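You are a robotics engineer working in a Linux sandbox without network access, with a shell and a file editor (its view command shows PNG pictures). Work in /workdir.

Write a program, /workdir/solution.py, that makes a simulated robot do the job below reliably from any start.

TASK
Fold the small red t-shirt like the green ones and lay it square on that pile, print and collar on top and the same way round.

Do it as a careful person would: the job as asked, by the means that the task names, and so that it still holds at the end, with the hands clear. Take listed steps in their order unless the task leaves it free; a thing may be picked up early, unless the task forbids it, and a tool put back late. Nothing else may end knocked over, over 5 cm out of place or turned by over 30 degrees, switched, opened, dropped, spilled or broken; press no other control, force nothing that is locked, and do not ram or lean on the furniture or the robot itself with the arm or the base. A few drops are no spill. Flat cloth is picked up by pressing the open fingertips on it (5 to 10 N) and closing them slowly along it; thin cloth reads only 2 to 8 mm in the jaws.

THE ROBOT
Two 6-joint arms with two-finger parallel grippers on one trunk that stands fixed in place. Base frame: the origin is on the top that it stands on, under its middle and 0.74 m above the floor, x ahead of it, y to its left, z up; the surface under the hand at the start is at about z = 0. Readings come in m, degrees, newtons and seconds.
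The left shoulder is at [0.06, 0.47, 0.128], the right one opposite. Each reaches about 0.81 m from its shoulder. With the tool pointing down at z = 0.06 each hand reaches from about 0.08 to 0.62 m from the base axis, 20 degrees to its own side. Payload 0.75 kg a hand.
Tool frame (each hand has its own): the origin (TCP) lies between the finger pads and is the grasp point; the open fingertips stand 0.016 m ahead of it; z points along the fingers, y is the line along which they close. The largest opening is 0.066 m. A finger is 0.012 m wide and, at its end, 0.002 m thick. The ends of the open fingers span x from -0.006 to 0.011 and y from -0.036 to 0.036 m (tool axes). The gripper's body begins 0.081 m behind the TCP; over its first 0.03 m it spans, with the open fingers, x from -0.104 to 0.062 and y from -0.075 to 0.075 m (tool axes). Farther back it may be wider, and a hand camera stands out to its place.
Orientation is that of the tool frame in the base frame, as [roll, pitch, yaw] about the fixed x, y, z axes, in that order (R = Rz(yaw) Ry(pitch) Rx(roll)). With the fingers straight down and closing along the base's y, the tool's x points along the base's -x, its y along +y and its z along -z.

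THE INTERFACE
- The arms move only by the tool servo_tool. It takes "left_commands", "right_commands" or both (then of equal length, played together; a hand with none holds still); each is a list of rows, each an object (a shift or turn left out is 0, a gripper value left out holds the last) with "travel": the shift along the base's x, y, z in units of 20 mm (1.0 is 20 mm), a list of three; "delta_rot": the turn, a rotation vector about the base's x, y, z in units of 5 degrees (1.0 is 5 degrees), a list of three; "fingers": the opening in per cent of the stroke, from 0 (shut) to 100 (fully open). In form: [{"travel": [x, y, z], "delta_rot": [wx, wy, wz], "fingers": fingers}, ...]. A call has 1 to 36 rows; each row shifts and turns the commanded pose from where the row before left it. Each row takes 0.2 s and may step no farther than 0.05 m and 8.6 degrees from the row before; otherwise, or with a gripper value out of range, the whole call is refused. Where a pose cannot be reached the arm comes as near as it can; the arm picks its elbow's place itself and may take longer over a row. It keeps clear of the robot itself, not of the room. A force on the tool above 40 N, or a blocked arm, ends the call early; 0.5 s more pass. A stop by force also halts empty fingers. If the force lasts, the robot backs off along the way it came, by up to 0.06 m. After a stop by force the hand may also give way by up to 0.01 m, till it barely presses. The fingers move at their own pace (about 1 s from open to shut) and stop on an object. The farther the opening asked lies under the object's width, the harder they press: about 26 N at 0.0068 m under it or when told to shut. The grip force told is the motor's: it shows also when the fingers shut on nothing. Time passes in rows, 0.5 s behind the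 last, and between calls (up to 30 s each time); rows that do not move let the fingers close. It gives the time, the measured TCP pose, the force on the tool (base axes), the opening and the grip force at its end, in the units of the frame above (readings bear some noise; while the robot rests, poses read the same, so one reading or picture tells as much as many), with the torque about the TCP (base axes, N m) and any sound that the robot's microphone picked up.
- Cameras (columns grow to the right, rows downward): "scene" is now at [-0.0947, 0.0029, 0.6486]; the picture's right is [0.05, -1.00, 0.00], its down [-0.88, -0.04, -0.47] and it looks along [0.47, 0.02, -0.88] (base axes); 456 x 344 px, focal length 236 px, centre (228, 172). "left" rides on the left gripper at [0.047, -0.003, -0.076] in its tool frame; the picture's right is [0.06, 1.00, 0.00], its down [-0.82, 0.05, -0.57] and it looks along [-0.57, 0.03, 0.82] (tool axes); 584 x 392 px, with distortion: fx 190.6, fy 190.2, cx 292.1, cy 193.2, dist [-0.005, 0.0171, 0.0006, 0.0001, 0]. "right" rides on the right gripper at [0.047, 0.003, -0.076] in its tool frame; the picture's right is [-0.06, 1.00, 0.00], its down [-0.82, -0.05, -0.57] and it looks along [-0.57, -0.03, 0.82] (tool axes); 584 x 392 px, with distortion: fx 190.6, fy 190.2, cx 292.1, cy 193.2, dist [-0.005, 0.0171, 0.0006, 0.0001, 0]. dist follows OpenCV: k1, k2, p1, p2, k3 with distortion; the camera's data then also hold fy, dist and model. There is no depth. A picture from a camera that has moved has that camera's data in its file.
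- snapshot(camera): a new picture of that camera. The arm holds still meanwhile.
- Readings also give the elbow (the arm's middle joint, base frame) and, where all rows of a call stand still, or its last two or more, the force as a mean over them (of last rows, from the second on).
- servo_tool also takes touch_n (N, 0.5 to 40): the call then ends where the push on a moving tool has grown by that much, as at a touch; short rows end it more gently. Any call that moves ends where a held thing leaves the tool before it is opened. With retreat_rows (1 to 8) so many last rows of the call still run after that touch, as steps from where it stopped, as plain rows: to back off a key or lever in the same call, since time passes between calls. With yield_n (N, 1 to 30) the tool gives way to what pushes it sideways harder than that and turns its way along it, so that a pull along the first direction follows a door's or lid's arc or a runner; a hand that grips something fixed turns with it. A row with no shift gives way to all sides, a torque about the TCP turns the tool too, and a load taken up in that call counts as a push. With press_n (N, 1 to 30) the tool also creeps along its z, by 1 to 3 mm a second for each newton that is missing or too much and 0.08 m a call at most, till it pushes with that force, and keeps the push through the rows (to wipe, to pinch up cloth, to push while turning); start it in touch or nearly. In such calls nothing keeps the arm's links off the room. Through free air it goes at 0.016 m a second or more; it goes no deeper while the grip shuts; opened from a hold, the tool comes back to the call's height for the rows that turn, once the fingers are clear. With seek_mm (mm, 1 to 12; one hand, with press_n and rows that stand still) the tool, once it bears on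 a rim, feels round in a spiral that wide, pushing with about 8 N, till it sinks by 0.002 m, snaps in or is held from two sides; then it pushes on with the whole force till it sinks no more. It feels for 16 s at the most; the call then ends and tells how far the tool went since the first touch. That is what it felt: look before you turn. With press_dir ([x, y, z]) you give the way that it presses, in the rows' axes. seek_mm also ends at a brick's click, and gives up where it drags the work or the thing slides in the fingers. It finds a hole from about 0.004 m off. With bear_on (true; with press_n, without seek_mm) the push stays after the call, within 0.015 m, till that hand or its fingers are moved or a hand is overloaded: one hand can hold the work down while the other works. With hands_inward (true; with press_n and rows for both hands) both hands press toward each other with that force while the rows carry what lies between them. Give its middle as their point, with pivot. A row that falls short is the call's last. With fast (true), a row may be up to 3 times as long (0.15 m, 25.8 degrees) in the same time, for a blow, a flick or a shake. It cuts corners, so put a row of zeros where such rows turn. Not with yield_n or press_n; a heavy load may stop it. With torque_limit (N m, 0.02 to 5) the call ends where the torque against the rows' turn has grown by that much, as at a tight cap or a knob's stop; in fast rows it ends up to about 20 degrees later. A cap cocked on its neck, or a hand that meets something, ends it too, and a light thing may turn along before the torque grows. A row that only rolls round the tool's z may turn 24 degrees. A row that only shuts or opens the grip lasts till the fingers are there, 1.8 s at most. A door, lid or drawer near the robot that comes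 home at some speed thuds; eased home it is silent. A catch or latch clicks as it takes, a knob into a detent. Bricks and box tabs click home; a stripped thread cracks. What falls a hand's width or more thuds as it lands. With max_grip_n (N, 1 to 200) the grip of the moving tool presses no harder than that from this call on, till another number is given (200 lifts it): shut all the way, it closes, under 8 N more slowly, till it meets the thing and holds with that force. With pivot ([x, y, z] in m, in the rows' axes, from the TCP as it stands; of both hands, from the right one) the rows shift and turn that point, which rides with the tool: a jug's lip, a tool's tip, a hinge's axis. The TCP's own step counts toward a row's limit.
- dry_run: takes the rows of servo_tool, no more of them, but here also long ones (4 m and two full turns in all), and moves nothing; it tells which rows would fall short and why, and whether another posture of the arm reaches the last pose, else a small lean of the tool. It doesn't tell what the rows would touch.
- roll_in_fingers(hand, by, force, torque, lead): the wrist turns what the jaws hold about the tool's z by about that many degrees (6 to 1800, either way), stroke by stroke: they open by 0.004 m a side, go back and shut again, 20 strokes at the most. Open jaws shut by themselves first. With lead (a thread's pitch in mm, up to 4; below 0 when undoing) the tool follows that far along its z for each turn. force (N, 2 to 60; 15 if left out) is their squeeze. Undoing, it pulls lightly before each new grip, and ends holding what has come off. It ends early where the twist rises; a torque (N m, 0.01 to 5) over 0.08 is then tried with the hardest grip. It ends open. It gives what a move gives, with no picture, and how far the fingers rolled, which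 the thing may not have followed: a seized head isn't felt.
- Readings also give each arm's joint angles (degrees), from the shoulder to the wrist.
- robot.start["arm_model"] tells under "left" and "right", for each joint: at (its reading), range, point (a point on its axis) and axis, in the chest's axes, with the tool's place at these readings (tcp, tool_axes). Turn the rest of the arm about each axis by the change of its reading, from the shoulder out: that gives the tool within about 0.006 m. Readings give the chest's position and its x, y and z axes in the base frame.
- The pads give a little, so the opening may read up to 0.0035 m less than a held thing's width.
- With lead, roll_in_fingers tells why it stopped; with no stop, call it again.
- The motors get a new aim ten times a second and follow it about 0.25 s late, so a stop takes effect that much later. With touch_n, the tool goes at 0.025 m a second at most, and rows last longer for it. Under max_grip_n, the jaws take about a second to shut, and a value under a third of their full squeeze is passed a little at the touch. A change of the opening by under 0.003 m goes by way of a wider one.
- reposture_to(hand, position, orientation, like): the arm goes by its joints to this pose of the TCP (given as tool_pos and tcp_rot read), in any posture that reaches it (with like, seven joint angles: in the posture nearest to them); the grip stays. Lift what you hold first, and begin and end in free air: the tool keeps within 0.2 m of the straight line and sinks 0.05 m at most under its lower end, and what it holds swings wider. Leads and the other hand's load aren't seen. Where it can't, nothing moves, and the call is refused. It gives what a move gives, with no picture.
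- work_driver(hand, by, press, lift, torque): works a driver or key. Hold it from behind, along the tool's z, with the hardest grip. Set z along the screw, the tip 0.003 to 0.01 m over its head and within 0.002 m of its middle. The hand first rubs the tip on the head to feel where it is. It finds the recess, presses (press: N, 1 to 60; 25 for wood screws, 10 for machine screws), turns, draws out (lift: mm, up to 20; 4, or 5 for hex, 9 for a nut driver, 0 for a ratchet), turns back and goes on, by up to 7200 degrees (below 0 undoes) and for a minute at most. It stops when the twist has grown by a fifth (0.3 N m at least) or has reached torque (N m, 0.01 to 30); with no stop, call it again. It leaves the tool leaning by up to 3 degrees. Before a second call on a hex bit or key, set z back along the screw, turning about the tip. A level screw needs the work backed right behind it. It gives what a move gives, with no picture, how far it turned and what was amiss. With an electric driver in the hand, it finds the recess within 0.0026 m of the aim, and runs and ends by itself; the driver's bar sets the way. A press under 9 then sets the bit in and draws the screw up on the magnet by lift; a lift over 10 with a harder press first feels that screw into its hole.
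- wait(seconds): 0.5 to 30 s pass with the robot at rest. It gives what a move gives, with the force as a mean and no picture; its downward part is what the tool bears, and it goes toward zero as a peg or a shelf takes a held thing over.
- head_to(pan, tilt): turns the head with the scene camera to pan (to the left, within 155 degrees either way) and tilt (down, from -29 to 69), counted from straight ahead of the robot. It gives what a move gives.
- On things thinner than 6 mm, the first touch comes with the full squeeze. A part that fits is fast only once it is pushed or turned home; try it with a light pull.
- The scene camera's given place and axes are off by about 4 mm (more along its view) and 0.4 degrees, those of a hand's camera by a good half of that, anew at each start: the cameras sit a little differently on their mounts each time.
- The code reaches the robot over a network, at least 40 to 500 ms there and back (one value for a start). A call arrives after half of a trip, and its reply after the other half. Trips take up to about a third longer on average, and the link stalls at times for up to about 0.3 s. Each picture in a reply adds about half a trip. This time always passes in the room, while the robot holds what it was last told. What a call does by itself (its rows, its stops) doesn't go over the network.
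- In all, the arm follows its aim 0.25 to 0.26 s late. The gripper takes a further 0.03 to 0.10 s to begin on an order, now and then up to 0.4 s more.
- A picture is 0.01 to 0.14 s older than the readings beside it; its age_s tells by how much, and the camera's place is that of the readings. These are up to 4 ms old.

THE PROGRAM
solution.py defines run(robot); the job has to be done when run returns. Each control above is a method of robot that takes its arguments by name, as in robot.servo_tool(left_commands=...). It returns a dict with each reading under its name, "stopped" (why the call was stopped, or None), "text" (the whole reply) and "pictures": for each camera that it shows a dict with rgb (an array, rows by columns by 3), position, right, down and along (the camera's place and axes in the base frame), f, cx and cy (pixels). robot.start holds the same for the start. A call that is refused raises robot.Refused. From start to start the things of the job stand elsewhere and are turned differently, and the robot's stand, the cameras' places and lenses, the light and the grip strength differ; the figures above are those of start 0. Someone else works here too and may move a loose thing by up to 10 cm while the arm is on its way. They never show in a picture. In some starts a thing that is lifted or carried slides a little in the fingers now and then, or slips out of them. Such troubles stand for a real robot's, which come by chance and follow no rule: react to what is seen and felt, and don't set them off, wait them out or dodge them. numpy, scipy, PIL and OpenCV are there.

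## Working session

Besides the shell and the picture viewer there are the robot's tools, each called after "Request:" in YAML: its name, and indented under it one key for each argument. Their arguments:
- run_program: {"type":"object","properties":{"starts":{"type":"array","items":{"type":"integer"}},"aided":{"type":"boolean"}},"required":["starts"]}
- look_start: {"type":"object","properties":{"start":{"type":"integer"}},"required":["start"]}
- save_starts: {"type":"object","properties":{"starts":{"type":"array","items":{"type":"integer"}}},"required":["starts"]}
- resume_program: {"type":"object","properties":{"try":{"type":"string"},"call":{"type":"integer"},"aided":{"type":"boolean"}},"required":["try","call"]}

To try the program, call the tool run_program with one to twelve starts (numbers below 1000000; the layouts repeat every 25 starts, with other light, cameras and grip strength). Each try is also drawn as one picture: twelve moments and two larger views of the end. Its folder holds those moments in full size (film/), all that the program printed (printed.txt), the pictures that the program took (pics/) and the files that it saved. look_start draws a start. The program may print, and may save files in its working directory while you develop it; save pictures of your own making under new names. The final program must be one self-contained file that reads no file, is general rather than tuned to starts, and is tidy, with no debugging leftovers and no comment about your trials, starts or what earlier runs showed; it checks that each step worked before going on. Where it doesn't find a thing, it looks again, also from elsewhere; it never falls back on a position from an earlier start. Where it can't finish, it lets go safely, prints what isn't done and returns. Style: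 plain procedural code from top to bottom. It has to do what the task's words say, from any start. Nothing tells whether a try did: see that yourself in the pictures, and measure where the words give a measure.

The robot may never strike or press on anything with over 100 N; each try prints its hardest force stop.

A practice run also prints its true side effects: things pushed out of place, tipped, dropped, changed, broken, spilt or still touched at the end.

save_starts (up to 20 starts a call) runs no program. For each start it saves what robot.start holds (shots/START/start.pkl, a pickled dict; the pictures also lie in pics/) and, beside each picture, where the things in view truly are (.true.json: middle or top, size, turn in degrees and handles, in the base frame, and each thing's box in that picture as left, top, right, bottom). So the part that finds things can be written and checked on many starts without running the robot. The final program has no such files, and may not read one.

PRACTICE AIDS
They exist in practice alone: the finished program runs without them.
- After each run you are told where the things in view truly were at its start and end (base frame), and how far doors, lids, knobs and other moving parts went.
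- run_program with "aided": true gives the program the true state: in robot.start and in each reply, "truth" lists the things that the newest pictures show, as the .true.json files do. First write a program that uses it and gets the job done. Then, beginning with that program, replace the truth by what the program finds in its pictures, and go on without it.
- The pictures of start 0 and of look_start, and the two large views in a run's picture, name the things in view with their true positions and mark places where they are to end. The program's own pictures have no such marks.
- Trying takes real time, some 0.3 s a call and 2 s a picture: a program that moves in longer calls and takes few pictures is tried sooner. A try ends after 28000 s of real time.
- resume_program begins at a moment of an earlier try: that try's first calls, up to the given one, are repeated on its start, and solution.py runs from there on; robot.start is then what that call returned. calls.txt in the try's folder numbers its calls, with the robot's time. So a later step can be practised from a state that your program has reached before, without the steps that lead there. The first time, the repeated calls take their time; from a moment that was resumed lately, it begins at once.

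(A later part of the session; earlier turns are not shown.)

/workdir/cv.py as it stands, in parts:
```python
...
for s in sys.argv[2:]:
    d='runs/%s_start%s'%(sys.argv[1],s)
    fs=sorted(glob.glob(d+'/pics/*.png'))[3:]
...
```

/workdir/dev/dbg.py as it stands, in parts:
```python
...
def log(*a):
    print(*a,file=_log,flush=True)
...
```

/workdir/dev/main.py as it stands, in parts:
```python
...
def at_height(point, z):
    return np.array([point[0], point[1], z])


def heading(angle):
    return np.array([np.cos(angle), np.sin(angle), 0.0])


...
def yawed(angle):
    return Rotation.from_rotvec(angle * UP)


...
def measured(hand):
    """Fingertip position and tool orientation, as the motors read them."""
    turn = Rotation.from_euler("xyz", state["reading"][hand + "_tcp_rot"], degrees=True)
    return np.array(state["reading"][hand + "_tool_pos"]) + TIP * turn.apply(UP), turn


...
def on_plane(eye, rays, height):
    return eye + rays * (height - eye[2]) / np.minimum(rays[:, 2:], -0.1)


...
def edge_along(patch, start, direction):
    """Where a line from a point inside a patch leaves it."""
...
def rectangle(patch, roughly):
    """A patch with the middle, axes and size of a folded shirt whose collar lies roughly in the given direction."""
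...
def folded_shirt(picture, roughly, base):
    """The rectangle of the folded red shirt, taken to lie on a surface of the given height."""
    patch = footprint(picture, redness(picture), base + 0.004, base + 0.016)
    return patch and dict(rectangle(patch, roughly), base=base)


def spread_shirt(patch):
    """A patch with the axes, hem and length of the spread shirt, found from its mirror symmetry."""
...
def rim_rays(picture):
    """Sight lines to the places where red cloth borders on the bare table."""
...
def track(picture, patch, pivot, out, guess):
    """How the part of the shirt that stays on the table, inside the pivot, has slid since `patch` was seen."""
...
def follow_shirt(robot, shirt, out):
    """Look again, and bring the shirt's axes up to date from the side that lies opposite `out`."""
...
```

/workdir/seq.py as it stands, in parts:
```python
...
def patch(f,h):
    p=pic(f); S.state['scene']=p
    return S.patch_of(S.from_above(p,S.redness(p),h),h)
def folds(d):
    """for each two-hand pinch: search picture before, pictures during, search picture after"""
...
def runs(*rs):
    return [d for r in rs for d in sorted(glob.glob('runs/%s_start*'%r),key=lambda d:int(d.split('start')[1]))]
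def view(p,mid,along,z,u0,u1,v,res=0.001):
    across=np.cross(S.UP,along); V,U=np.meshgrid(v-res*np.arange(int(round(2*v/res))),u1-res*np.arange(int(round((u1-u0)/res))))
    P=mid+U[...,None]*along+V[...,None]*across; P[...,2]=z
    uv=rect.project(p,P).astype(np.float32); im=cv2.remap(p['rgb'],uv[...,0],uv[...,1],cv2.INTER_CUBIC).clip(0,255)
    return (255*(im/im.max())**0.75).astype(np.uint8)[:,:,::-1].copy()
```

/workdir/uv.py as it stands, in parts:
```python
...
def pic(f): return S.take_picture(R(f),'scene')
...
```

View /workdir/pics/m.png

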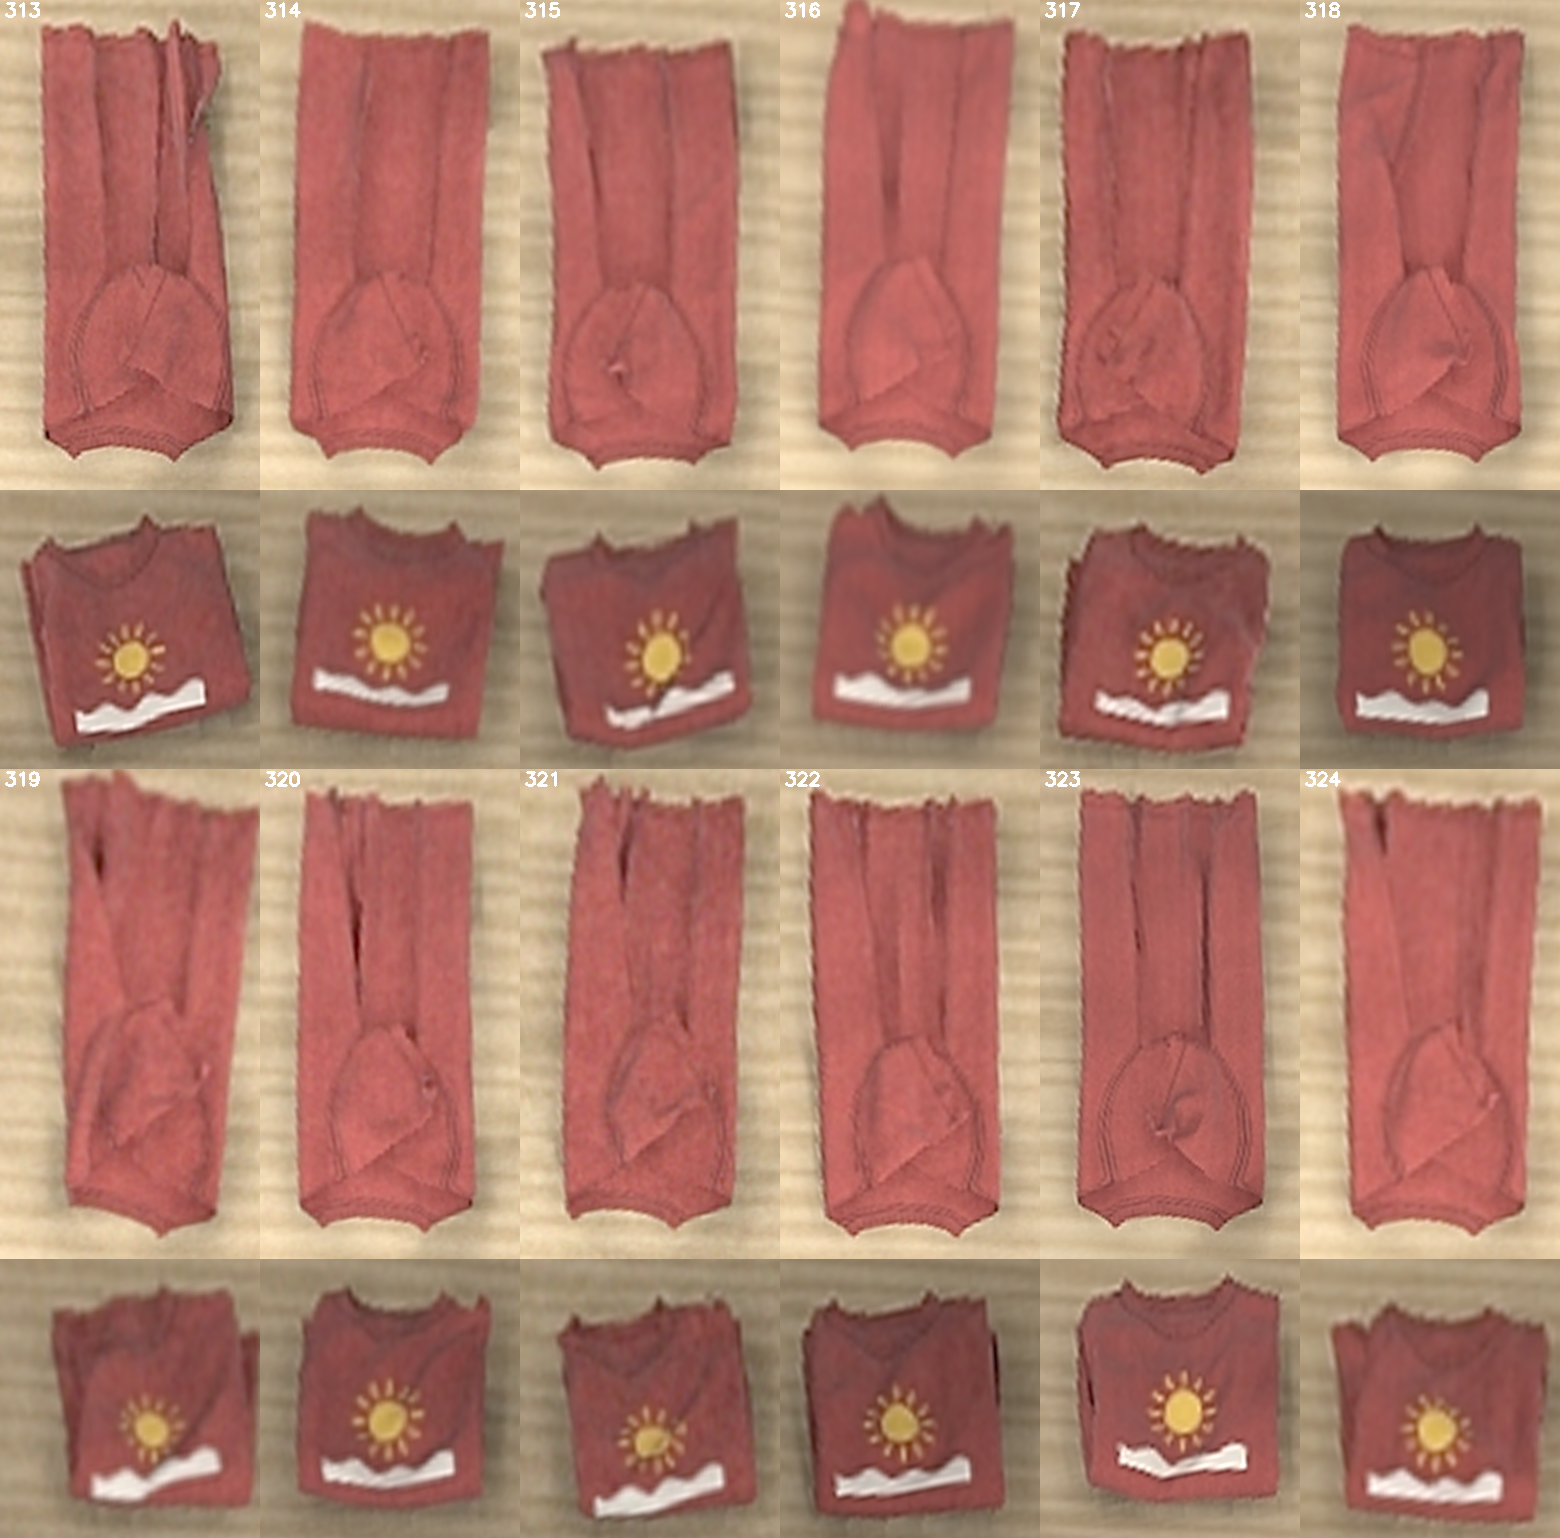

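```bash
cd /workdir && cat > fs.py <<'EOF'
from seq import *
k=int(sys.argv[2]); rows=[]
for s in sys.argv[3:]:
    d='runs/%s_start%s'%(sys.argv[1],s)
    b,dur,a=folds(d)[k]
    ps=[q for q in dur if q[1]=='scene'][1:]+[a]
    m=patch(b[2],0.003)['middle']
    row=[]
    for q in ps:
        im=view(pic(q[2]),np.array([0,m[1],0]),S.heading(0),0.008,0.12,0.56,0.29,0.0015)
        im[::33,::4]=255
        cv2.putText(im,'%s #%d'%(s,q[0]),(4,16),0,0.6,(255,255,255),2); row.append(im)
    rows.append(np.hstack(row))
cv2.imwrite('pics/m.png',np.vstack(rows))
EOF
python3 fs.py 039 1 319 321 313 324; awk '/SIDE/{n++} n>=4 && n<=5' runs/039_start319/log.txt | grep -v "snapshot\|reposture" | cut -c1-230 | head -28
```

```text
SIDE [274, 143] [0.28  0.043 0.   ] 96.1
#44 servo_tool t=73.9 real=492 | l n=18 tip [530 150  65] lag [-6  2 -7] F [-6.1, 3.5, -0.1] w 50.2 | r n=18 tip [ 439 -143   71] lag [-1 -5 -1] F [0.5, 0.4, 1.6] w 40.3
shirt strays 0.0
hand_error left [11.4 -5.4 -4.7] [ 4.  -3.3 -3.2] 1.0
hand_error right [ 0.1  1.5 -4.7] [ 4.3 -0.1 -1. ] 1.0
#48 servo_tool t=76.9 real=505 | l n=6 tip [516 143   9] lag [-2 -1 -2] F [2.0, -0.8, 10.2] w 49.5 | r n=6 tip [ 431 -146    6] lag [-1 -3 -1] F [0.5, -0.1, 2.2] w 40.3
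#49 servo_tool t=77.9 real=519 | r n=1 tip [ 431 -146    2] lag [-1 -3 -1] F [-0.4, -2.2, 7.0] w 39.6
#50 servo_tool t=81.2 real=580 | l n=10 tip [517 143   6] lag [-1 -2 -2] F [-0.8, -0.6, 7.9] w 3.6 | r n=10 tip [ 434 -144    0] lag [ 2 -1  0] F [1.7, 0.0, 9.7] w 2.2
PINCH [3.6, 2.2] of [49, 39] 0
track [ 0.005  0.001 -0.   ] [ 0.004 -0.005 -0.032] 217 0.91
radius 0.135
radius 0.02
#52 servo_tool t=85.1 real=648 | l n=14 tip [247 125  20] lag [ 0  2 -1] F [0.8, -0.5, 1.6] w 3.2 | r n=14 tip [ 394 -149    8] lag [ 0 -2 -8] F [2.3, 4.0, 2.9] w 2.0
track [ 0.005  0.001 -0.   ] [-0.001 -0.002 -0.005] 101 0.86
SHORT left -4.2 64 0.26
SHORT right 3.8 64 0.26
#54 servo_tool t=86.4 real=667 | l n=1 tip [248 125  20] lag [ 0  3 -1] F [-0.1, 0.0, 1.4] w 3.2 | r n=1 tip [ 388 -151    8] lag [ 1 -3 -8] F [2.8, 3.3, 1.8] w 2.0
#56 servo_tool t=88.9 real=698 | l n=7 tip [216 132  66] lag [  0   8 -14] F [0.3, -0.4, -2.5] w 29.8 | r n=7 tip [ 352 -148   61] lag [  0  -2 -12] F [2.3, 3.0, -1.1] w 30.3
#57 servo_tool t=93.2 real=704 | l n=18 tip [379 421 295] lag [-1  1 -5] F [-2.5, 0.2, -2.2] w 29.8 | r n=18 tip [ 379 -421  294] lag [-1 -1 -6] F [-3.5, -0.8, -3.2] w 30.3
track [ 0.002 -0.004  0.   ] [ 0.003 -0.004 -0.029] 202 0.81
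SIDE [94, 106] [0.282 0.041 0.   ] 94.4
STRIP [0.289 0.031] ang 93.5 {'length': 0.455, 'width': 0.19}
#62 servo_tool t=100.5 real=713 | l n=19 tip [278 219  38] lag [0 0 3] F [0.4, -0.2, 2.1] w 7.3 | r n=19 tip [ 298 -159   38] lag [-3 -3  3] F [0.0, 0.3, 1.2] w 8.7
shirt strays 0.0
#64 servo_tool t=103.0 real=728 | l n=4 tip [278 218   3] lag [0 0 2] F [-0.5, 0.9, 8.4] w 7.5 | r n=4 tip [ 300 -157    1] lag [-1 -1  0] F [-1.2, 0.3, 5.0] w 7.0
#65 servo_tool t=107.4 real=780 | l n=18 tip [175   3   4] lag [2 3 3] F [0.2, 7.1, 7.0] w 7.0 | r n=18 tip [557  -2   5] lag [ 0 -2  4] F [-2.6, -0.1, 6.4] w 7.3
SLID
#66 servo_tool t=108.7 real=795 | l n=3 tip [171   5  44] lag [ -2   5 -17] F [1.3, -0.9, -2.9] w 7.3 | r n=3 tip [552  -7  30] lag [ -5  -7 -31] F [0.7, 1.4, -2.8] w 7.5
```

View /workdir/pics/m.png

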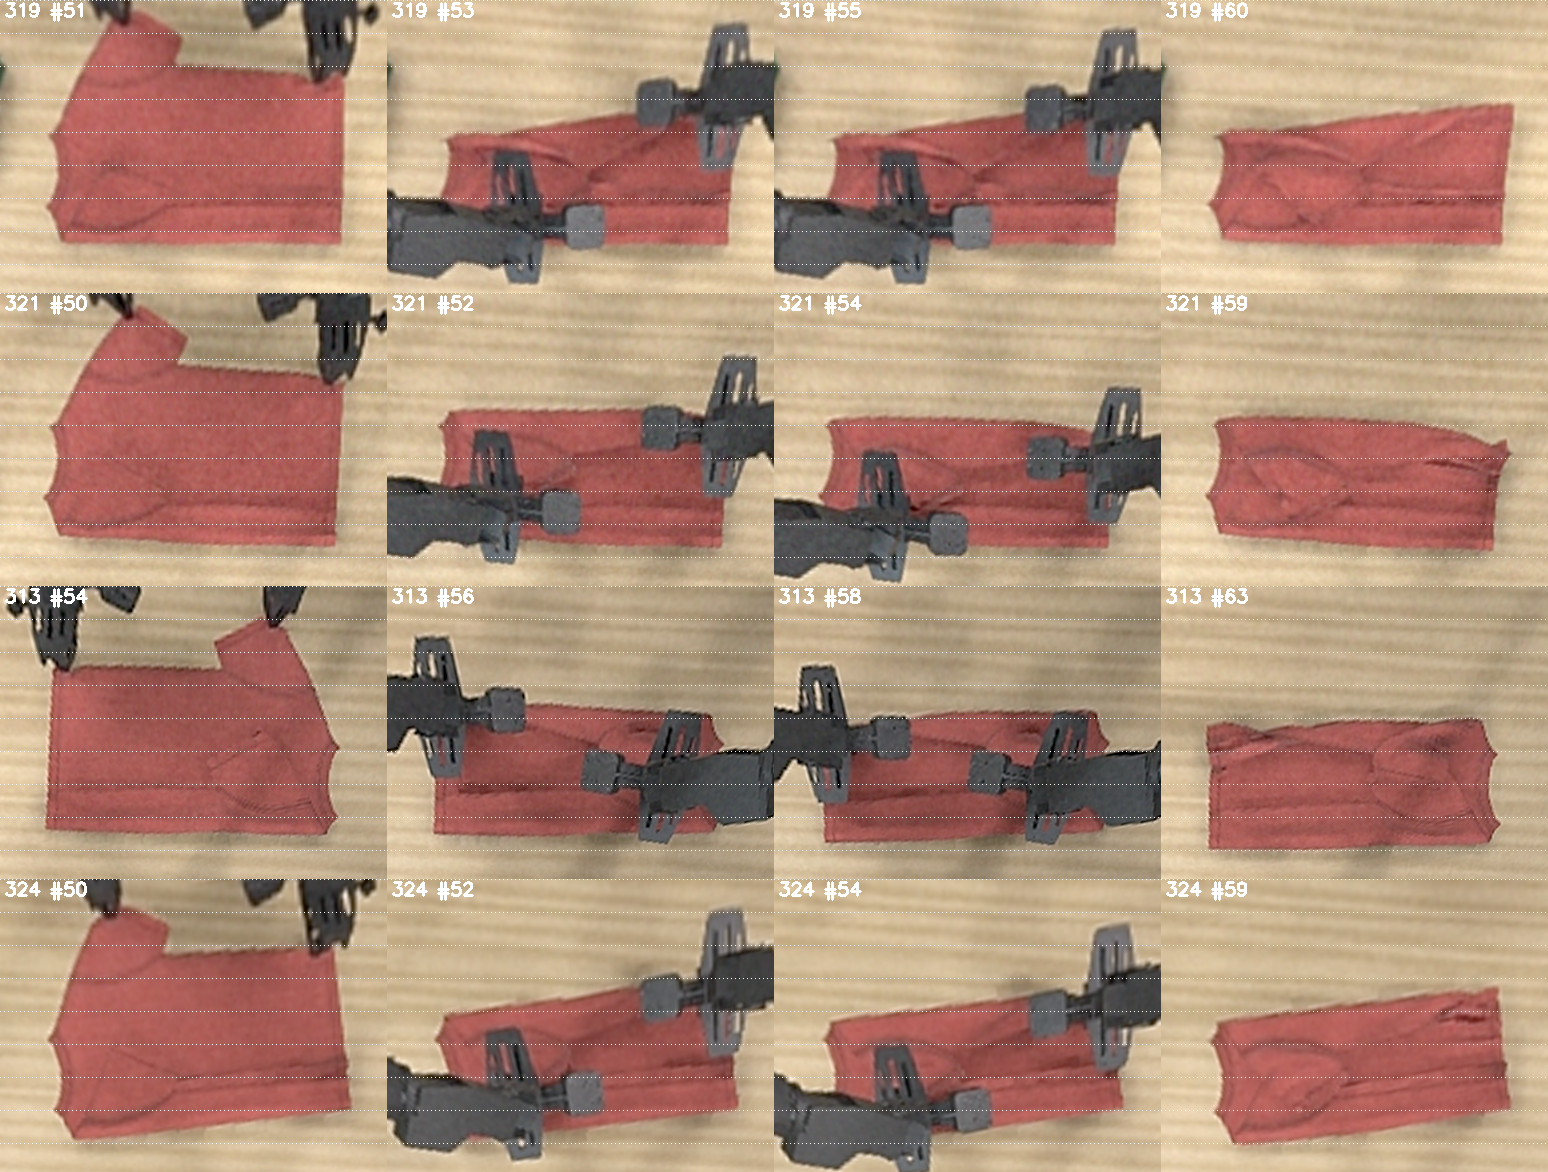

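```bash
cd /workdir && grep "SIDE\|track\|FLAT\|SLID" runs/039_start319/log.txt | head -12; for d in runs/03[019]_start*; do echo -n "${d#runs/} "; grep "SIDE" $d/log.txt | sed 's/SIDE //; s/\] \[.*\]/]/' | tr '\n' ' '; echo; done | cut -c1-120; cat > /tmp/v.py <<'EOF'
import sys; sys.path.insert(0,'/workdir')
from seq import *
rows=[]
for s in ('319','321','324'):
    d='runs/039_start'+s; F=folds(d)
    ps=[F[0][0],[q for q in F[0][1] if q[1]=='scene'][2],F[0][2],F[1][0]]
    row=[]
    for q in ps:
        im=view(pic(q[2]),np.array([0,0.04,0]),S.heading(0),0.004,0.06,0.64,0.29,0.0015); im[::33,::4]=255
        cv2.putText(im,'%s #%d'%(s,q[0]),(4,16),0,0.6,(255,255,255),2); row.append(im)
    rows.append(np.hstack(row))
cv2.imwrite('pics/m.png',np.vstack(rows))
EOF
python3 /tmp/v.py
```

```text
SLID
FLAT [0.345 0.043] ang 93.5 {'length': 0.445, 'span': 0.513}
SIDE [255, 163] [0.345 0.04  0.   ] 93.5
track [-0.005 -0.     0.   ] [-0.005 -0.002 -0.007] 218 0.99
track [-0.005 -0.     0.   ] [-0.007 -0.004 -0.005] 94 1.0
track [-0.008 -0.005  0.   ] [-0.005 -0.004 -0.006] 219 0.86
SIDE [84, 97] [0.34  0.035 0.   ] 93.1
SIDE [251, 163] [0.34  0.035 0.   ] 93.1
SLID
track [-0.057 -0.009  0.   ] [-0.06   0.012  0.052] 203 0.77
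SIDE [274, 143] [0.28  0.043 0.   ] 96.1
track [ 0.005  0.001 -0.   ] [ 0.004 -0.005 -0.032] 217 0.91
030_start225 [257, 163] 90.0 [91, 95] 90.0 [255, 166] 90.0 [254, 164] 91.1 [88, 94] 91.3 
030_start226 [257, 163] -90.5 [88, 87] -91.6 [254, 166] -91.6 [252, 156] -93.3 [94, 94] -91.6 
030_start227 [252, 158] -89.0 [97, 93] -89.3 [246, 162] -89.3 [246, 161] -89.8 [95, 95] -88.5 
030_start228 [252, 162] 91.5 [84, 89] 91.6 [251, 161] 91.6 [249, 162] 92.0 [99, 95] 90.1 
030_start229 [254, 160] 87.5 [99, 91] 87.5 [250, 164] 87.5 [246, 161] 88.0 [88, 90] 87.0 
030_start230 [249, 161] 94.0 [87, 82] 95.7 [250, 160] 95.7 [251, 156] 96.9 [87, 88] 95.8 
030_start231 [254, 162] 90.0 [91, 92] 90.6 [251, 165] 90.6 [252, 166] 90.8 [91, 92] 90.9 
030_start232 [257, 163] 91.0 [91, 85] 91.8 [255, 164] 91.8 [253, 166] 91.9 [89, 87] 91.9 
030_start233 [259, 161] -88.5 [93, 93] -88.5 [253, 172] -88.5 [253, 165] -89.3 [88, 99] -88.8 
030_start234 [253, 160] -90.0 [88, 92] -90.2 [250, 165] -90.2 [249, 162] -91.2 [91, 92] -90.2 
030_start235 [252, 159] -88.0 [89, 94] -87.7 [247, 163] -87.7 [246, 162] -88.0 [89, 93] -85.1 
030_start237 [254, 161] -88.0 [88, 93] -88.3 [249, 163] -88.3 [247, 160] -88.8 [93, 99] -87.6 
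031_start230 [250, 160] 94.0 [88, 85] 95.7 [251, 160] 95.7 [251, 166] 95.7 [89, 88] 95.8 
031_start250 [251, 162] 90.5 [91, 95] 90.7 [250, 164] 90.7 [252, 160] 91.8 [91, 93] 91.4 
031_start251 [257, 163] -91.0 [92, 86] -91.7 [254, 163] -91.7 [252, 162] -92.5 [94, 89] -91.4 
031_start252 [253, 159] -89.0 [90, 91] -89.2 [251, 161] -89.2 [249, 158] -90.2 [95, 84] -89.3 
031_start253 [250, 162] 92.5 [86, 92] 92.2 [251, 160] 92.2 [251, 161] 92.5 [97, 87] 92.5 
031_start254 [253, 162] 92.0 [100, 96] 92.2 [252, 161] 92.2 [248, 163] 91.7 [94, 89] 89.7 
031_start256 [251, 162] 90.5 [87, 93] 90.7 [251, 164] 90.7 [248, 142] 94.2 [96, 89] 93.0 
031_start257 [255, 162] 91.0 [89, 90] 91.9 [252, 164] 91.9 [251, 153] 94.6 [91, 90] 93.2 
031_start258 [253, 157] -88.0 [91, 90] -88.1 [249, 164] -88.1 [251, 158] -88.8 [86, 88] -88.0 
031_start259 [252, 160] -90.5 [87, 88] -90.4 [251, 164] -90.4 [249, 166] -90.7 [98, 87] -90.2 
031_start261 [254, 163] -90.0 [86, 91] -90.2 [253, 163] -90.2 [251, 161] -90.0 [251, 160] -89.6 [248, 153] -90.0 [94, 98
031_start262 [257, 161] -88.0 [82, 93] -88.1 [253, 167] -88.1 [250, 163] -88.5 [89, 104] -86.4 
039_start313 [250, 159] -92.5 [84, 92] -92.4 [248, 161] -92.4 [248, 161] -92.5 [102, 101] -89.9 
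039_start314 [254, 161] 91.0 [98, 83] 91.4 [251, 164] 91.4 [250, 162] 93.0 [99, 100] 95.4 
039_start315 [254, 161] -94.0 [92, 79] -94.7 [251, 160] -94.7 [258, 163] -95.7 [100, 93] -94.3 
039_start316 [256, 163] 90.5 [94, 94] 90.1 [253, 166] 90.1 [252, 162] 90.4 [96, 88] 90.7 
039_start317 [255, 163] -93.5 [94, 91] -93.2 [252, 163] -93.2 [259, 169] -92.9 [96, 89] -90.2 
039_start318 [251, 157] 90.5 [94, 77] 92.0 [249, 161] 92.0 [249, 164] 92.6 [93, 89] 91.3 
039_start319 [255, 163] 93.5 [84, 97] 93.1 [251, 163] 93.1 [274, 143] 96.1 [94, 106] 94.4 
039_start320 [253, 162] 93.5 [85, 91] 90.0 [251, 163] 90.0 [261, 161] 90.4 [99, 95] 88.3 
039_start321 [250, 159] 90.0 [92, 93] 88.4 [248, 165] 88.4 [263, 163] 88.2 [94, 68] 86.9 
039_start322 [255, 163] 92.0 [94, 95] 91.9 [253, 163] 91.9 [259, 172] 91.1 [97, 85] 90.3 
039_start323 [253, 163] -94.5 [90, 87] -94.4 [250, 161] -94.4 [250, 165] -94.8 [104, 95] -95.9 
039_start324 [254, 162] 93.5 [93, 93] 95.1 [253, 163] 95.1 [253, 148] 97.9 [97, 89] 97.9 
```

View /workdir/pics/m.png

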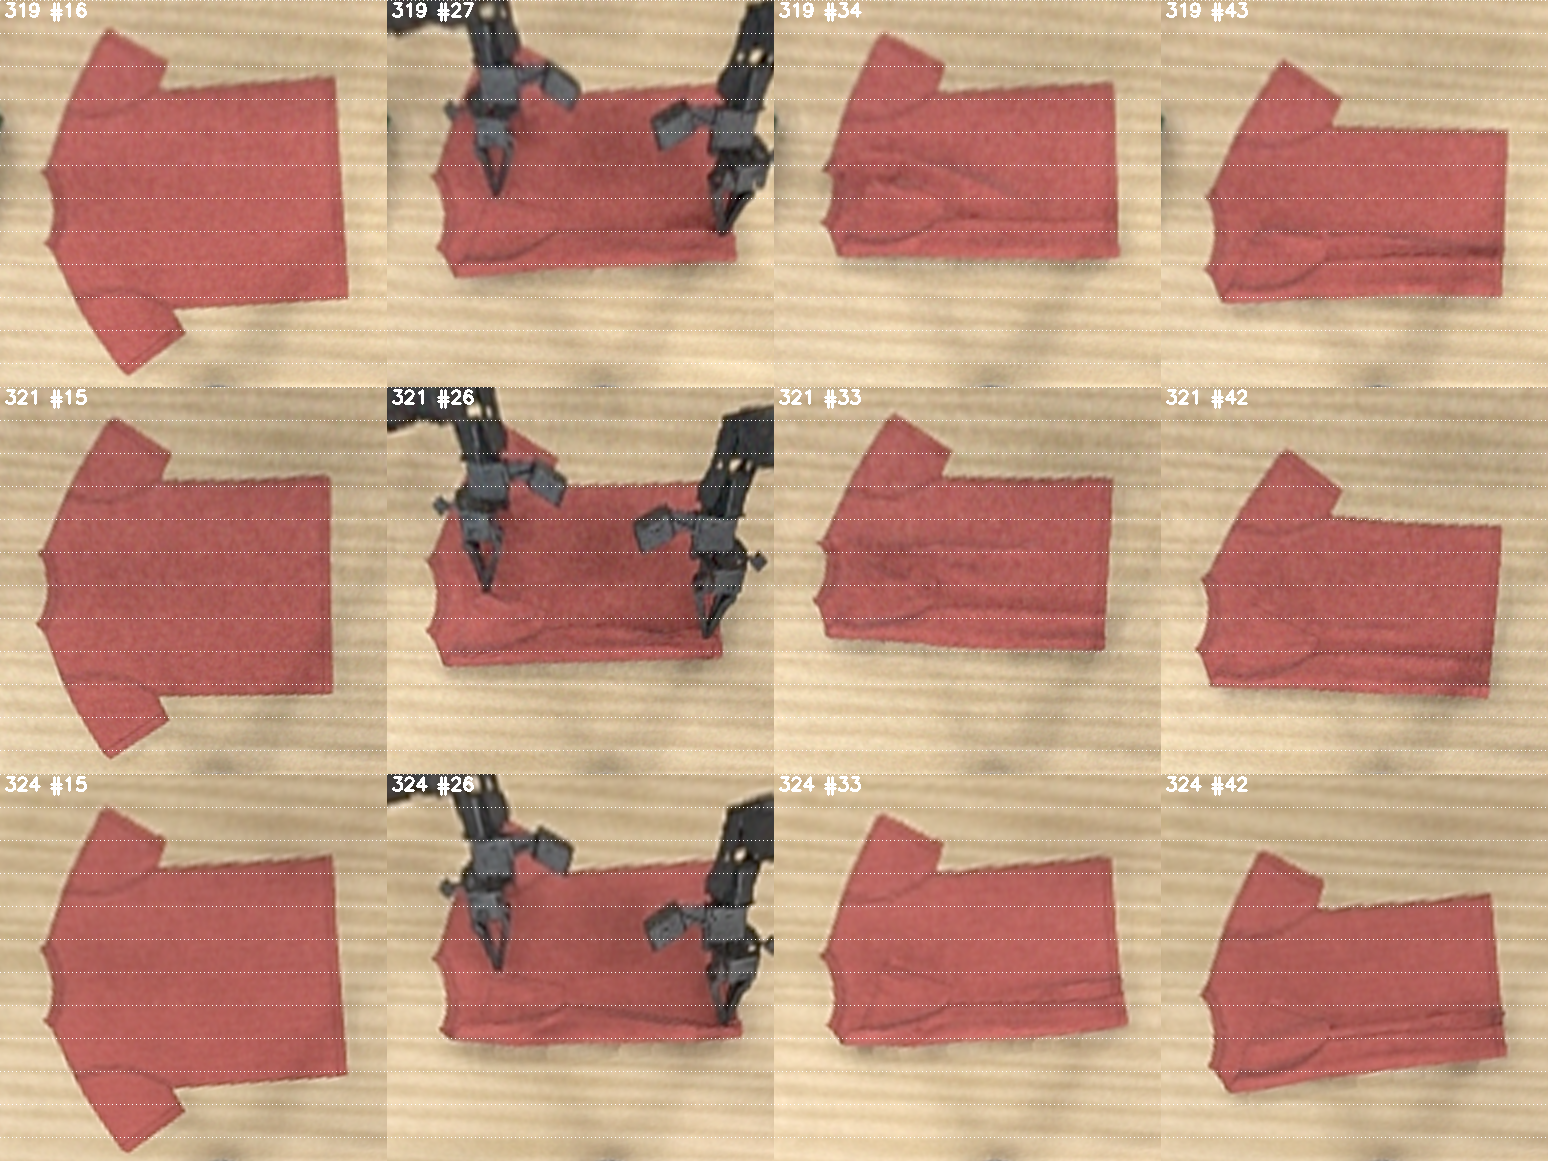

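```bash
cd /workdir && cat > ah.py <<'EOF'
import re,sys,glob,numpy as np
def hands(l):
    return {m[0]:(np.array(m[1].split(),int),np.array(m[2].split(),int),eval(m[3])) for m in re.findall(r'\| (.) n=\d+ tip \[(.*?)\] lag \[(.*?)\] F (\[.*?\])',l)}
if __name__=='__main__':
  for run in sys.argv[1:]:
    acc={}
    for d in sorted(glob.glob('runs/%s_start*'%run)):
        L=open(d+'/log.txt').read().split('\n'); k=0
        for i,l in enumerate(L):
            if l.startswith('radius') and L[i+1].startswith('radius') and k<2:
                r=[float(L[i+j].split()[1]) for j in (0,1)]
                a=hands(next(x for x in L[i::-1] if 'servo' in x)); b=hands(L[i+2])
                cuff='l' if abs(b['l'][0][0]-a['l'][0][0])>abs(b['r'][0][0]-a['r'][0][0]) else 'r'
                for h in 'lr': acc.setdefault((['near','far'][k],'cuff' if h==cuff else 'hem'),[]).append('%d/%.0f'%(b[h][0][2]-a[h][0][2],b[h][2][2]))
                k+=1
    for k,v in sorted(acc.items()): print(run,k,' '.join(v))
EOF
python3 ah.py 031 039; cat > gv.py <<'EOF'
from seq import *
ims=[]
for d in runs(sys.argv[1]):
    L=[l for l in open(d+'/log.txt') if l.startswith('PINCH')]
    b,dur,a=folds(d)[2]; w=eval(L[2][6:].split('of')[0])
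    for i,h in enumerate(('left','right')):
        f=[q for q in dur if q[1]==h][1][2]
        im=cv2.resize(cv2.imread(f)[95:225,222:362],None,fx=1.4,fy=1.4,interpolation=cv2.INTER_CUBIC)
        im=(255*(im/im.max())**0.7).astype(np.uint8); cv2.putText(im,'%s %s %.1f'%(d[-3:],h[0],w[i]),(4,16),0,0.55,(255,255,255),2); ims.append(im)
while len(ims)%8: ims.append(0*ims[0])
cv2.imwrite('pics/m.png',np.vstack([np.hstack(ims[i:i+8]) for i in range(0,len(ims),8)]))
EOF
python3 gv.py 039; for d in runs/03[01]_start*; do grep PINCH $d/log.txt | sed -n '3p' | sed 's/PINCH//; s/of.*//' | tr -d '\n'; done
```

```text
031 ('far', 'cuff') 15/2 15/3 15/2 15/2 15/2 15/2 14/3 13/0 15/1 14/2 53/0 15/3
031 ('far', 'hem') 7/-1 12/1 12/0 11/2 6/1 9/-0 6/-1 4/-1 14/1 12/1 16/-0 13/1
031 ('near', 'cuff') 9/-0 9/1 10/1 9/0 10/1 10/0 10/1 10/1 9/1 9/0 10/1 10/1
031 ('near', 'hem') 11/2 11/0 11/1 10/2 10/0 10/0 10/0 10/1 11/0 9/0 10/1 10/-0
039 ('far', 'cuff') 16/2 15/2 14/2 14/2 15/2 15/2 14/2 15/3 13/2 14/2 15/2 15/3
039 ('far', 'hem') 7/2 5/-2 5/-0 6/0 7/-0 3/-1 8/3 7/-0 6/-0 3/-1 6/-1 1/-2
039 ('near', 'cuff') 8/0 10/0 10/2 11/0 10/1 11/0 14/7 11/0 9/2 11/1 8/1 10/1
039 ('near', 'hem') 10/1 11/2 12/2 11/-0 12/1 12/2 11/0 11/1 11/0 10/0 11/1 11/1
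 [5.4, 4.1]  [2.0, 5.0]  [1.8, 3.1]  [2.6, 3.5]  [2.9, 5.2]  [5.1, 1.8]  [2.2, 3.2]  [2.5, 2.2]  [6.4, 6.4]  [4.9, 5.3]  [3.4, 3.4]  [5.4, 6.5]  [2.2, 1.8]  [2.6, 4.8]  [5.7, 6.3]  [2.0, 2.8]  [2.4, 2.4]  [2.7, 3.2]  [4.2, 4.9]  [3.5, 4.6]  [2.3, 2.3]  [3.8, 2.9]  [1.5, 1.9]  [3.1, 3.4] 
```

View /workdir/pics/m.png

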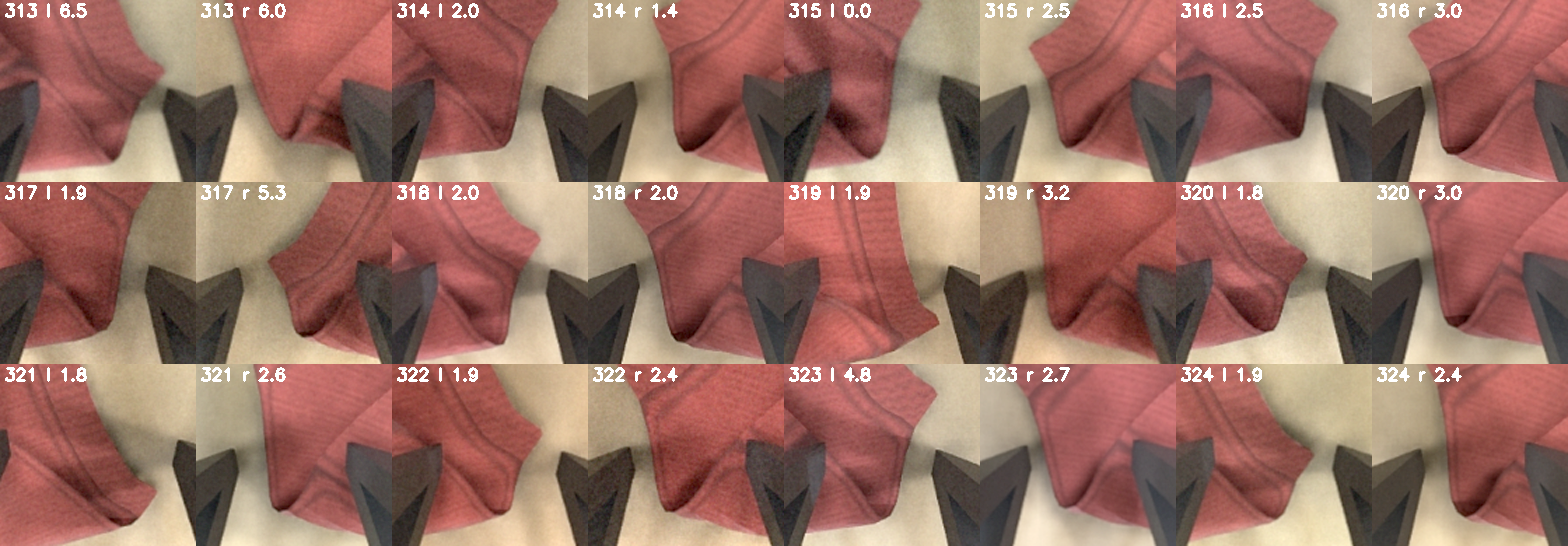

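```bash
cd /workdir && for r in 012 013 014 015 016 017 018 019 020 024 025 026 027 028 029 030; do d=$(ls -d runs/${r}_start* 2>/dev/null | head -1); [ -n "$d" ] || continue; echo "$r n=$(ls -d runs/${r}_start* | wc -l) $(grep -h 'pinch(robot, strip' $d/solution.py | sed 's/.*grips, //' | head -1) $(grep -h 'corner - ' $d/solution.py | grep -o 'corner - [^*]*' | head -1) $(grep -h 'P.update' $d/solution.py | cut -c1-150)"; done; grep -c . runs/039_start313/log.txt; for d in runs/039_start*; do echo -n "${d#runs/039_start} "; grep "^PACK\|^END" $d/log.txt | sed -n '1p;$p' | sed "s/'base.*//; s/\[.*\]//" | tr '\n' ' '; grep radius $d/log.txt | tail -2 | tr '\n' ' '; grep "^STRIP" $d/log.txt | tail -1 | sed 's/.*ang//'; done
```

```text
012 n=12       P.update(bite=0.032,force=7,tilt=[(10,3),(6,2)][k%2],endarc=[0.5,0.7][k//2%2],packbite=0.032)
    P.update([dict(deeper=0.004,slide={}),dict(deeper=0,slide=dict(press_n=4,press_dir=[0,0,-1]))][k//3%2])
    P.update({0:dict(D,top=(0.02,0.01),bulge=0.025),1:V,2:dict(C,bulge=0.0),3:dict(D,top=(0.02,0.01),bulge=0.025),
013 n=12       P.update(force=8,tilt=(7,2.5),cuff=[0.002,0.008][k%2],v=0.067,packdepth=0.012)
    P.update([dict(yaw=0,depth=0.016),dict(yaw=0.35,depth=0.016)][k%2])
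    P.update(endtilt=[(9,4),(12,4)][k//2%2],high=[0.065,0.075,0.10][k%3],lean=[20,5][k//3%2],steer=[0,0.08][k//6%2],nudge=[4,0,0,3][k%4])
014 n=12       P.update(force=9,offset=0.008,packdepth=[0.012,0.008][k//6%2],high=[0.045,0.06][k//3%2],lay=[15,30][k//6%2])
    P.update(rise=[lambda t:0.7,lambda t:0.88,lambda t:0.3+0.8*t][k%3],depth=[0.012,0.016][k%2],endtilt=[(7,2.5),(9,4)][k//2%2])
015 n=12       P.update(force=9,packdepth=0.011,lay=20,depth=0.014,endtilt=(8,3.5),yaw=[0,0.35][k%2],rise=[0.48,0.54,0.6][k%3])
    P.update([dict(high=0.045,hold=0.5),dict(high=0.07,hold=0.6),dict(high=0.10,hold=0.8),dict(high=0.08,hold=1)][k//3%4])
016 n=1   
017 n=1   
018 n=12       P.update(force=9,packdepth=0.011,lay=20,depth=0.012,endtilt=(7,2.5),beside=[0.007,0.015][k%2],unyaw=[1,1.8][k//2%2])
    P.update([dict(rise=0.48,over=0.027),dict(rise=0.55,over=0.032),dict(rise=0.62,over=0.036)][k//4%3])
    P.update([dict(high=0.045,hold=0.45),dict(high=0.055,hold=0.4),dict(high=0.065,hold=0.5)][k%3])
019 n=12  corner - P["inward"]      P.update(force=9,packdepth=0.011,lay=20,unyaw=1.6,rise=0.56,over=0.032,high=0.05,hold=0.42,apart=[0.003,0.008][k%2])
    P.update([dict(yaw=0.8,inward=0,endtilt=(12,5),depth=0.009,unyaw=1.4,over=0.028),dict(yaw=0.35,inward=0.014,endtilt=(8,3),depth=0.012),dict(yaw=0.
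020 n=12 0.012, np.add((8, 3), retries.pop(0)), splay) corner - 0.012      P.update(apart=[0.007,0.011][k%2],rows=[12,24][k//2%2],tight=0.008,nudge=[6,9,13][k%3])
024 n=12 0.012, np.add((8, 3), retries.pop(0)), splay) corner - 0.012      P.update(apart=[0.007,0.011][k%2],rows=[12,24][k//2%2],tight=0.008,nudge=[6,9,13][k%3])
025 n=12 0.012, np.add((8, 3), retries.pop(0)), splay) corner - 0.012      P.update(apart=[0.007,0.011][k%2],rows=[12,24][k//2%2],tight=0.008,nudge=[6,9,13][k%3])
026 n=12 0.012, np.add((8, 3), retries.pop(0)), splay) corner - 0.012      P.update(apart=[0.007,0.011][k%2],rows=[12,24][k//2%2],tight=0.008,nudge=[6,9,13][k%3])
027 n=12 0.012, np.add((8, 3), retries.pop(0)), splay) corner - 0.012      P.update(apart=[0.007,0.011][k%2],rows=[12,24][k//2%2],tight=0.008,nudge=[6,9,13][k%3])
028 n=1 0.012, np.add((8, 3), retries.pop(0)), splay) corner - 0.012      P.update(apart=[0.007,0.011][k%2],rows=[12,24][k//2%2],tight=0.008,nudge=[6,9,13][k%3])
029 n=1 0.012, np.add((8, 3), retries.pop(0)), splay) corner - 0.012      P.update(apart=[0.007,0.011][k%2],rows=[12,24][k//2%2],tight=0.008,nudge=[6,9,13][k%3])
030 n=12 0.012, np.add((8, 3), retries.pop(0)), splay) corner - 0.012      P.update(apart=[0.007,0.011][k%2],rows=[12,24][k//2%2],tight=0.008,nudge=[6,9,13][k%3])
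220
313 PACK  ang 12.0 {'length': 0.21, 'width': 0.213,  END  ang 12.5 {'length': 0.223, 'width': 0.219,  radius 0.205 radius 0.199  -168.0 {'length': 0.216, 'width': 0.215}
314 PACK  ang -6.8 {'length': 0.219, 'width': 0.203,  END  ang -4.3 {'length': 0.22, 'width': 0.213,  radius 0.205 radius 0.209  172.9 {'length': 0.226, 'width': 0.203}
315 PACK  ang 7.0 {'length': 0.211, 'width': 0.204,  END  ang 18.7 {'length': 0.231, 'width': 0.205,  radius 0.214 radius 0.217  -172.3 {'length': 0.22, 'width': 0.204}
316 PACK  ang -6.7 {'length': 0.227, 'width': 0.197,  END  ang -11.9 {'length': 0.222, 'width': 0.22,  radius 0.209 radius 0.213  173.1 {'length': 0.229, 'width': 0.198}
317 PACK  ang -6.2 {'length': 0.22, 'width': 0.207,  END  ang -25.9 {'length': 0.225, 'width': 0.211,  radius 0.211 radius 0.223  173.0 {'length': 0.228, 'width': 0.207}
318 PACK  ang -0.4 {'length': 0.208, 'width': 0.194,  END  ang -2.4 {'length': 0.215, 'width': 0.211,  radius 0.221 radius 0.219  179.9 {'length': 0.216, 'width': 0.195}
319 PACK  ang 3.3 {'length': 0.219, 'width': 0.206,  END  ang -15.8 {'length': 0.233, 'width': 0.212,  radius 0.202 radius 0.212  -176.6 {'length': 0.228, 'width': 0.143}
320 PACK  ang -3.1 {'length': 0.214, 'width': 0.196,  END  ang 7.5 {'length': 0.224, 'width': 0.21,  radius 0.219 radius 0.209  177.6 {'length': 0.226, 'width': 0.195}
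321 PACK  ang 6.6 {'length': 0.21, 'width': 0.19,  END  ang 13.9 {'length': 0.202, 'width': 0.209,  radius 0.216 radius 0.207  -180.0 {'length': 0.222, 'width': 0.183}
322 PACK  ang 4.0 {'length': 0.217, 'width': 0.201,  END  ang 21.3 {'length': 0.223, 'width': 0.215,  radius 0.215 radius 0.216  -176.4 {'length': 0.225, 'width': 0.203}
323 PACK  ang 1.6 {'length': 0.221, 'width': 0.21,  END  ang 17.9 {'length': 0.223, 'width': 0.209,  radius 0.214 radius 0.211  -178.7 {'length': 0.23, 'width': 0.21}
324 PACK  ang 0.6 {'length': 0.215, 'width': 0.214,  END  ang -16.9 {'length': 0.215, 'width': 0.219,  radius 0.219 radius 0.212  179.7 {'length': 0.222, 'width': 0.213}
```

```bash
cd /workdir && cat > cs.py <<'EOF'
from seq import *
rows=[]
for d in runs(*sys.argv[1:]):
    F=[f for f in folds(d) if sum(q[1]=='scene' for q in f[1])>=3]
    if len(F)<3: print(d,len(F)); continue
    sh=S.spread_shirt(patch(F[0][0][2],0.002)); near=-1 if sh['across'][0]>0 else 1
    def follow(f,sh,side):
        S.find_shirt=lambda r,h: patch(f,h)
        return S.follow_shirt(None,sh,side*sh['across'])
    def local(f,sh,side,u=0.325,r=0.07):
        p=pic(f); o=side*sh['across']; c=sh['hem']+u*sh['along']+0.092*o
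        t=S.track(p,sh,c,o,0.005*o)
        seen=S.yawed(-t[2]).apply(S.on_plane(p['position'],S.rim_rays(p),0.008)-c-S.at_height(t,0))
        fo=seen[(seen@o>-0.03)&(np.abs(seen@sh['along'])<r)]
        return 92+1000*np.median(fo@o) if len(fo) else np.nan
    s1=follow(F[0][2][2],sh,near); s2=follow(F[1][0][2],s1,near)
    r=[]
    for f,q,side in ((F[0],sh,near),(F[1],s2,-near)):
        ps=[x for x in f[1] if x[1]=='scene'][2:4]+[f[2]]
        r+=[local(x[2],q,side) for x in ps]+[local(f[2][2],q,side,0.06,0.04)]
    st=S.rectangle(patch(F[2][0][2],0.005),S.heading(np.pi))
    r+=[1000*np.linalg.norm(S.edge_along(st,st['middle']+u*st['along'],st['across'])-S.edge_along(st,st['middle']+u*st['along'],-st['across'])) for u in (-0.19,-0.1,0,0.1,0.18)]
    pk=S.folded_shirt(pic(F[-1][2][2]),S.heading(0),0)
    r+=[1000*pk['width'],1000*pk['length']]
    rows.append(r); f=lambda x:' '.join('%3.0f'%v for v in x)
    print(d[-3:],'%+d'%np.sign(sh['along'][1]),'near',f(r[:4]),'| far',f(r[4:8]),'| w',f(r[8:13]),'| pack',f(r[13:]))
print(np.nanmean(rows,0).round()); print(np.nanstd(rows,0).round(1))
EOF
python3 cs.py 039; grep -h "^PILE" runs/039_*/log.txt | sed "s/.*'width': //; s/}//" | sort -n | awk '{a[NR]=$1} END{print a[1],a[int(NR/2)],a[NR]}'; for d in runs/03[01]_*; do grep -m1 "^PACK" $d/log.txt | sed "s/.*'width': //; s/,.*//"; done | sort | tr '\n' ' '
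```

```text
313 -1 near  87  86  88  95 | far  98  98 100  94 | w 181 172 183 191 197 | pack 213 209
314 +1 near  95  96 101  91 | far 101  95  96 103 | w 195 195 193 195 193 | pack 203 219
315 -1 near  91  91  95  88 | far  95  89  91  91 | w 192 195 191 191 188 | pack 204 212
316 +1 near 107  96  97  99 | far 108  98  96  96 | w 184 189 184 187 182 | pack 197 225
317 -1 near 104  94  98  99 | far  96  86  89  85 | w 191 195 189 188 187 | pack 207 220
318 +1 near  95  93  95  84 | far 107  91  91  90 | w 184 185 183 186 190 | pack 193 208
319 +1 near 103  94  82  99 | far  73  75  72 122 | w 198 183 179 167 161 | pack 206 217
320 +1 near 104  92  91  95 | far  86  85  87  95 | w 173 177 179 182 183 | pack 196 214
321 +1 near 110 100  91  96 | far  89  80  75  78 | w 168 177 179 181 175 | pack 190 209
322 +1 near  97  97  96  98 | far 102  93  90  77 | w 191 191 189 186 181 | pack 202 217
323 -1 near  98  93  95  93 | far 102 100 103  93 | w 183 187 187 193 194 | pack 210 221
324 +1 near  94  95  95  98 | far 103  99  96 105 | w 202 201 191 186 181 | pack 214 215
[ 99.  94.  94.  95.  97.  91.  90.  94. 187. 187. 186. 186. 184. 203.
 216.]
[ 6.6  3.3  4.9  4.7  9.5  7.8  8.7 11.7  9.5  8.4  4.9  7.   9.3  7.4
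  5.1]
0.174 0.178 0.181
0.181 0.184 0.187 0.187 0.187 0.19 0.192 0.193 0.193 0.194 0.194 0.194 0.196 0.196 0.197 0.197 0.197 0.197 0.198 0.199 0.199 0.2 0.201 0.201 
```

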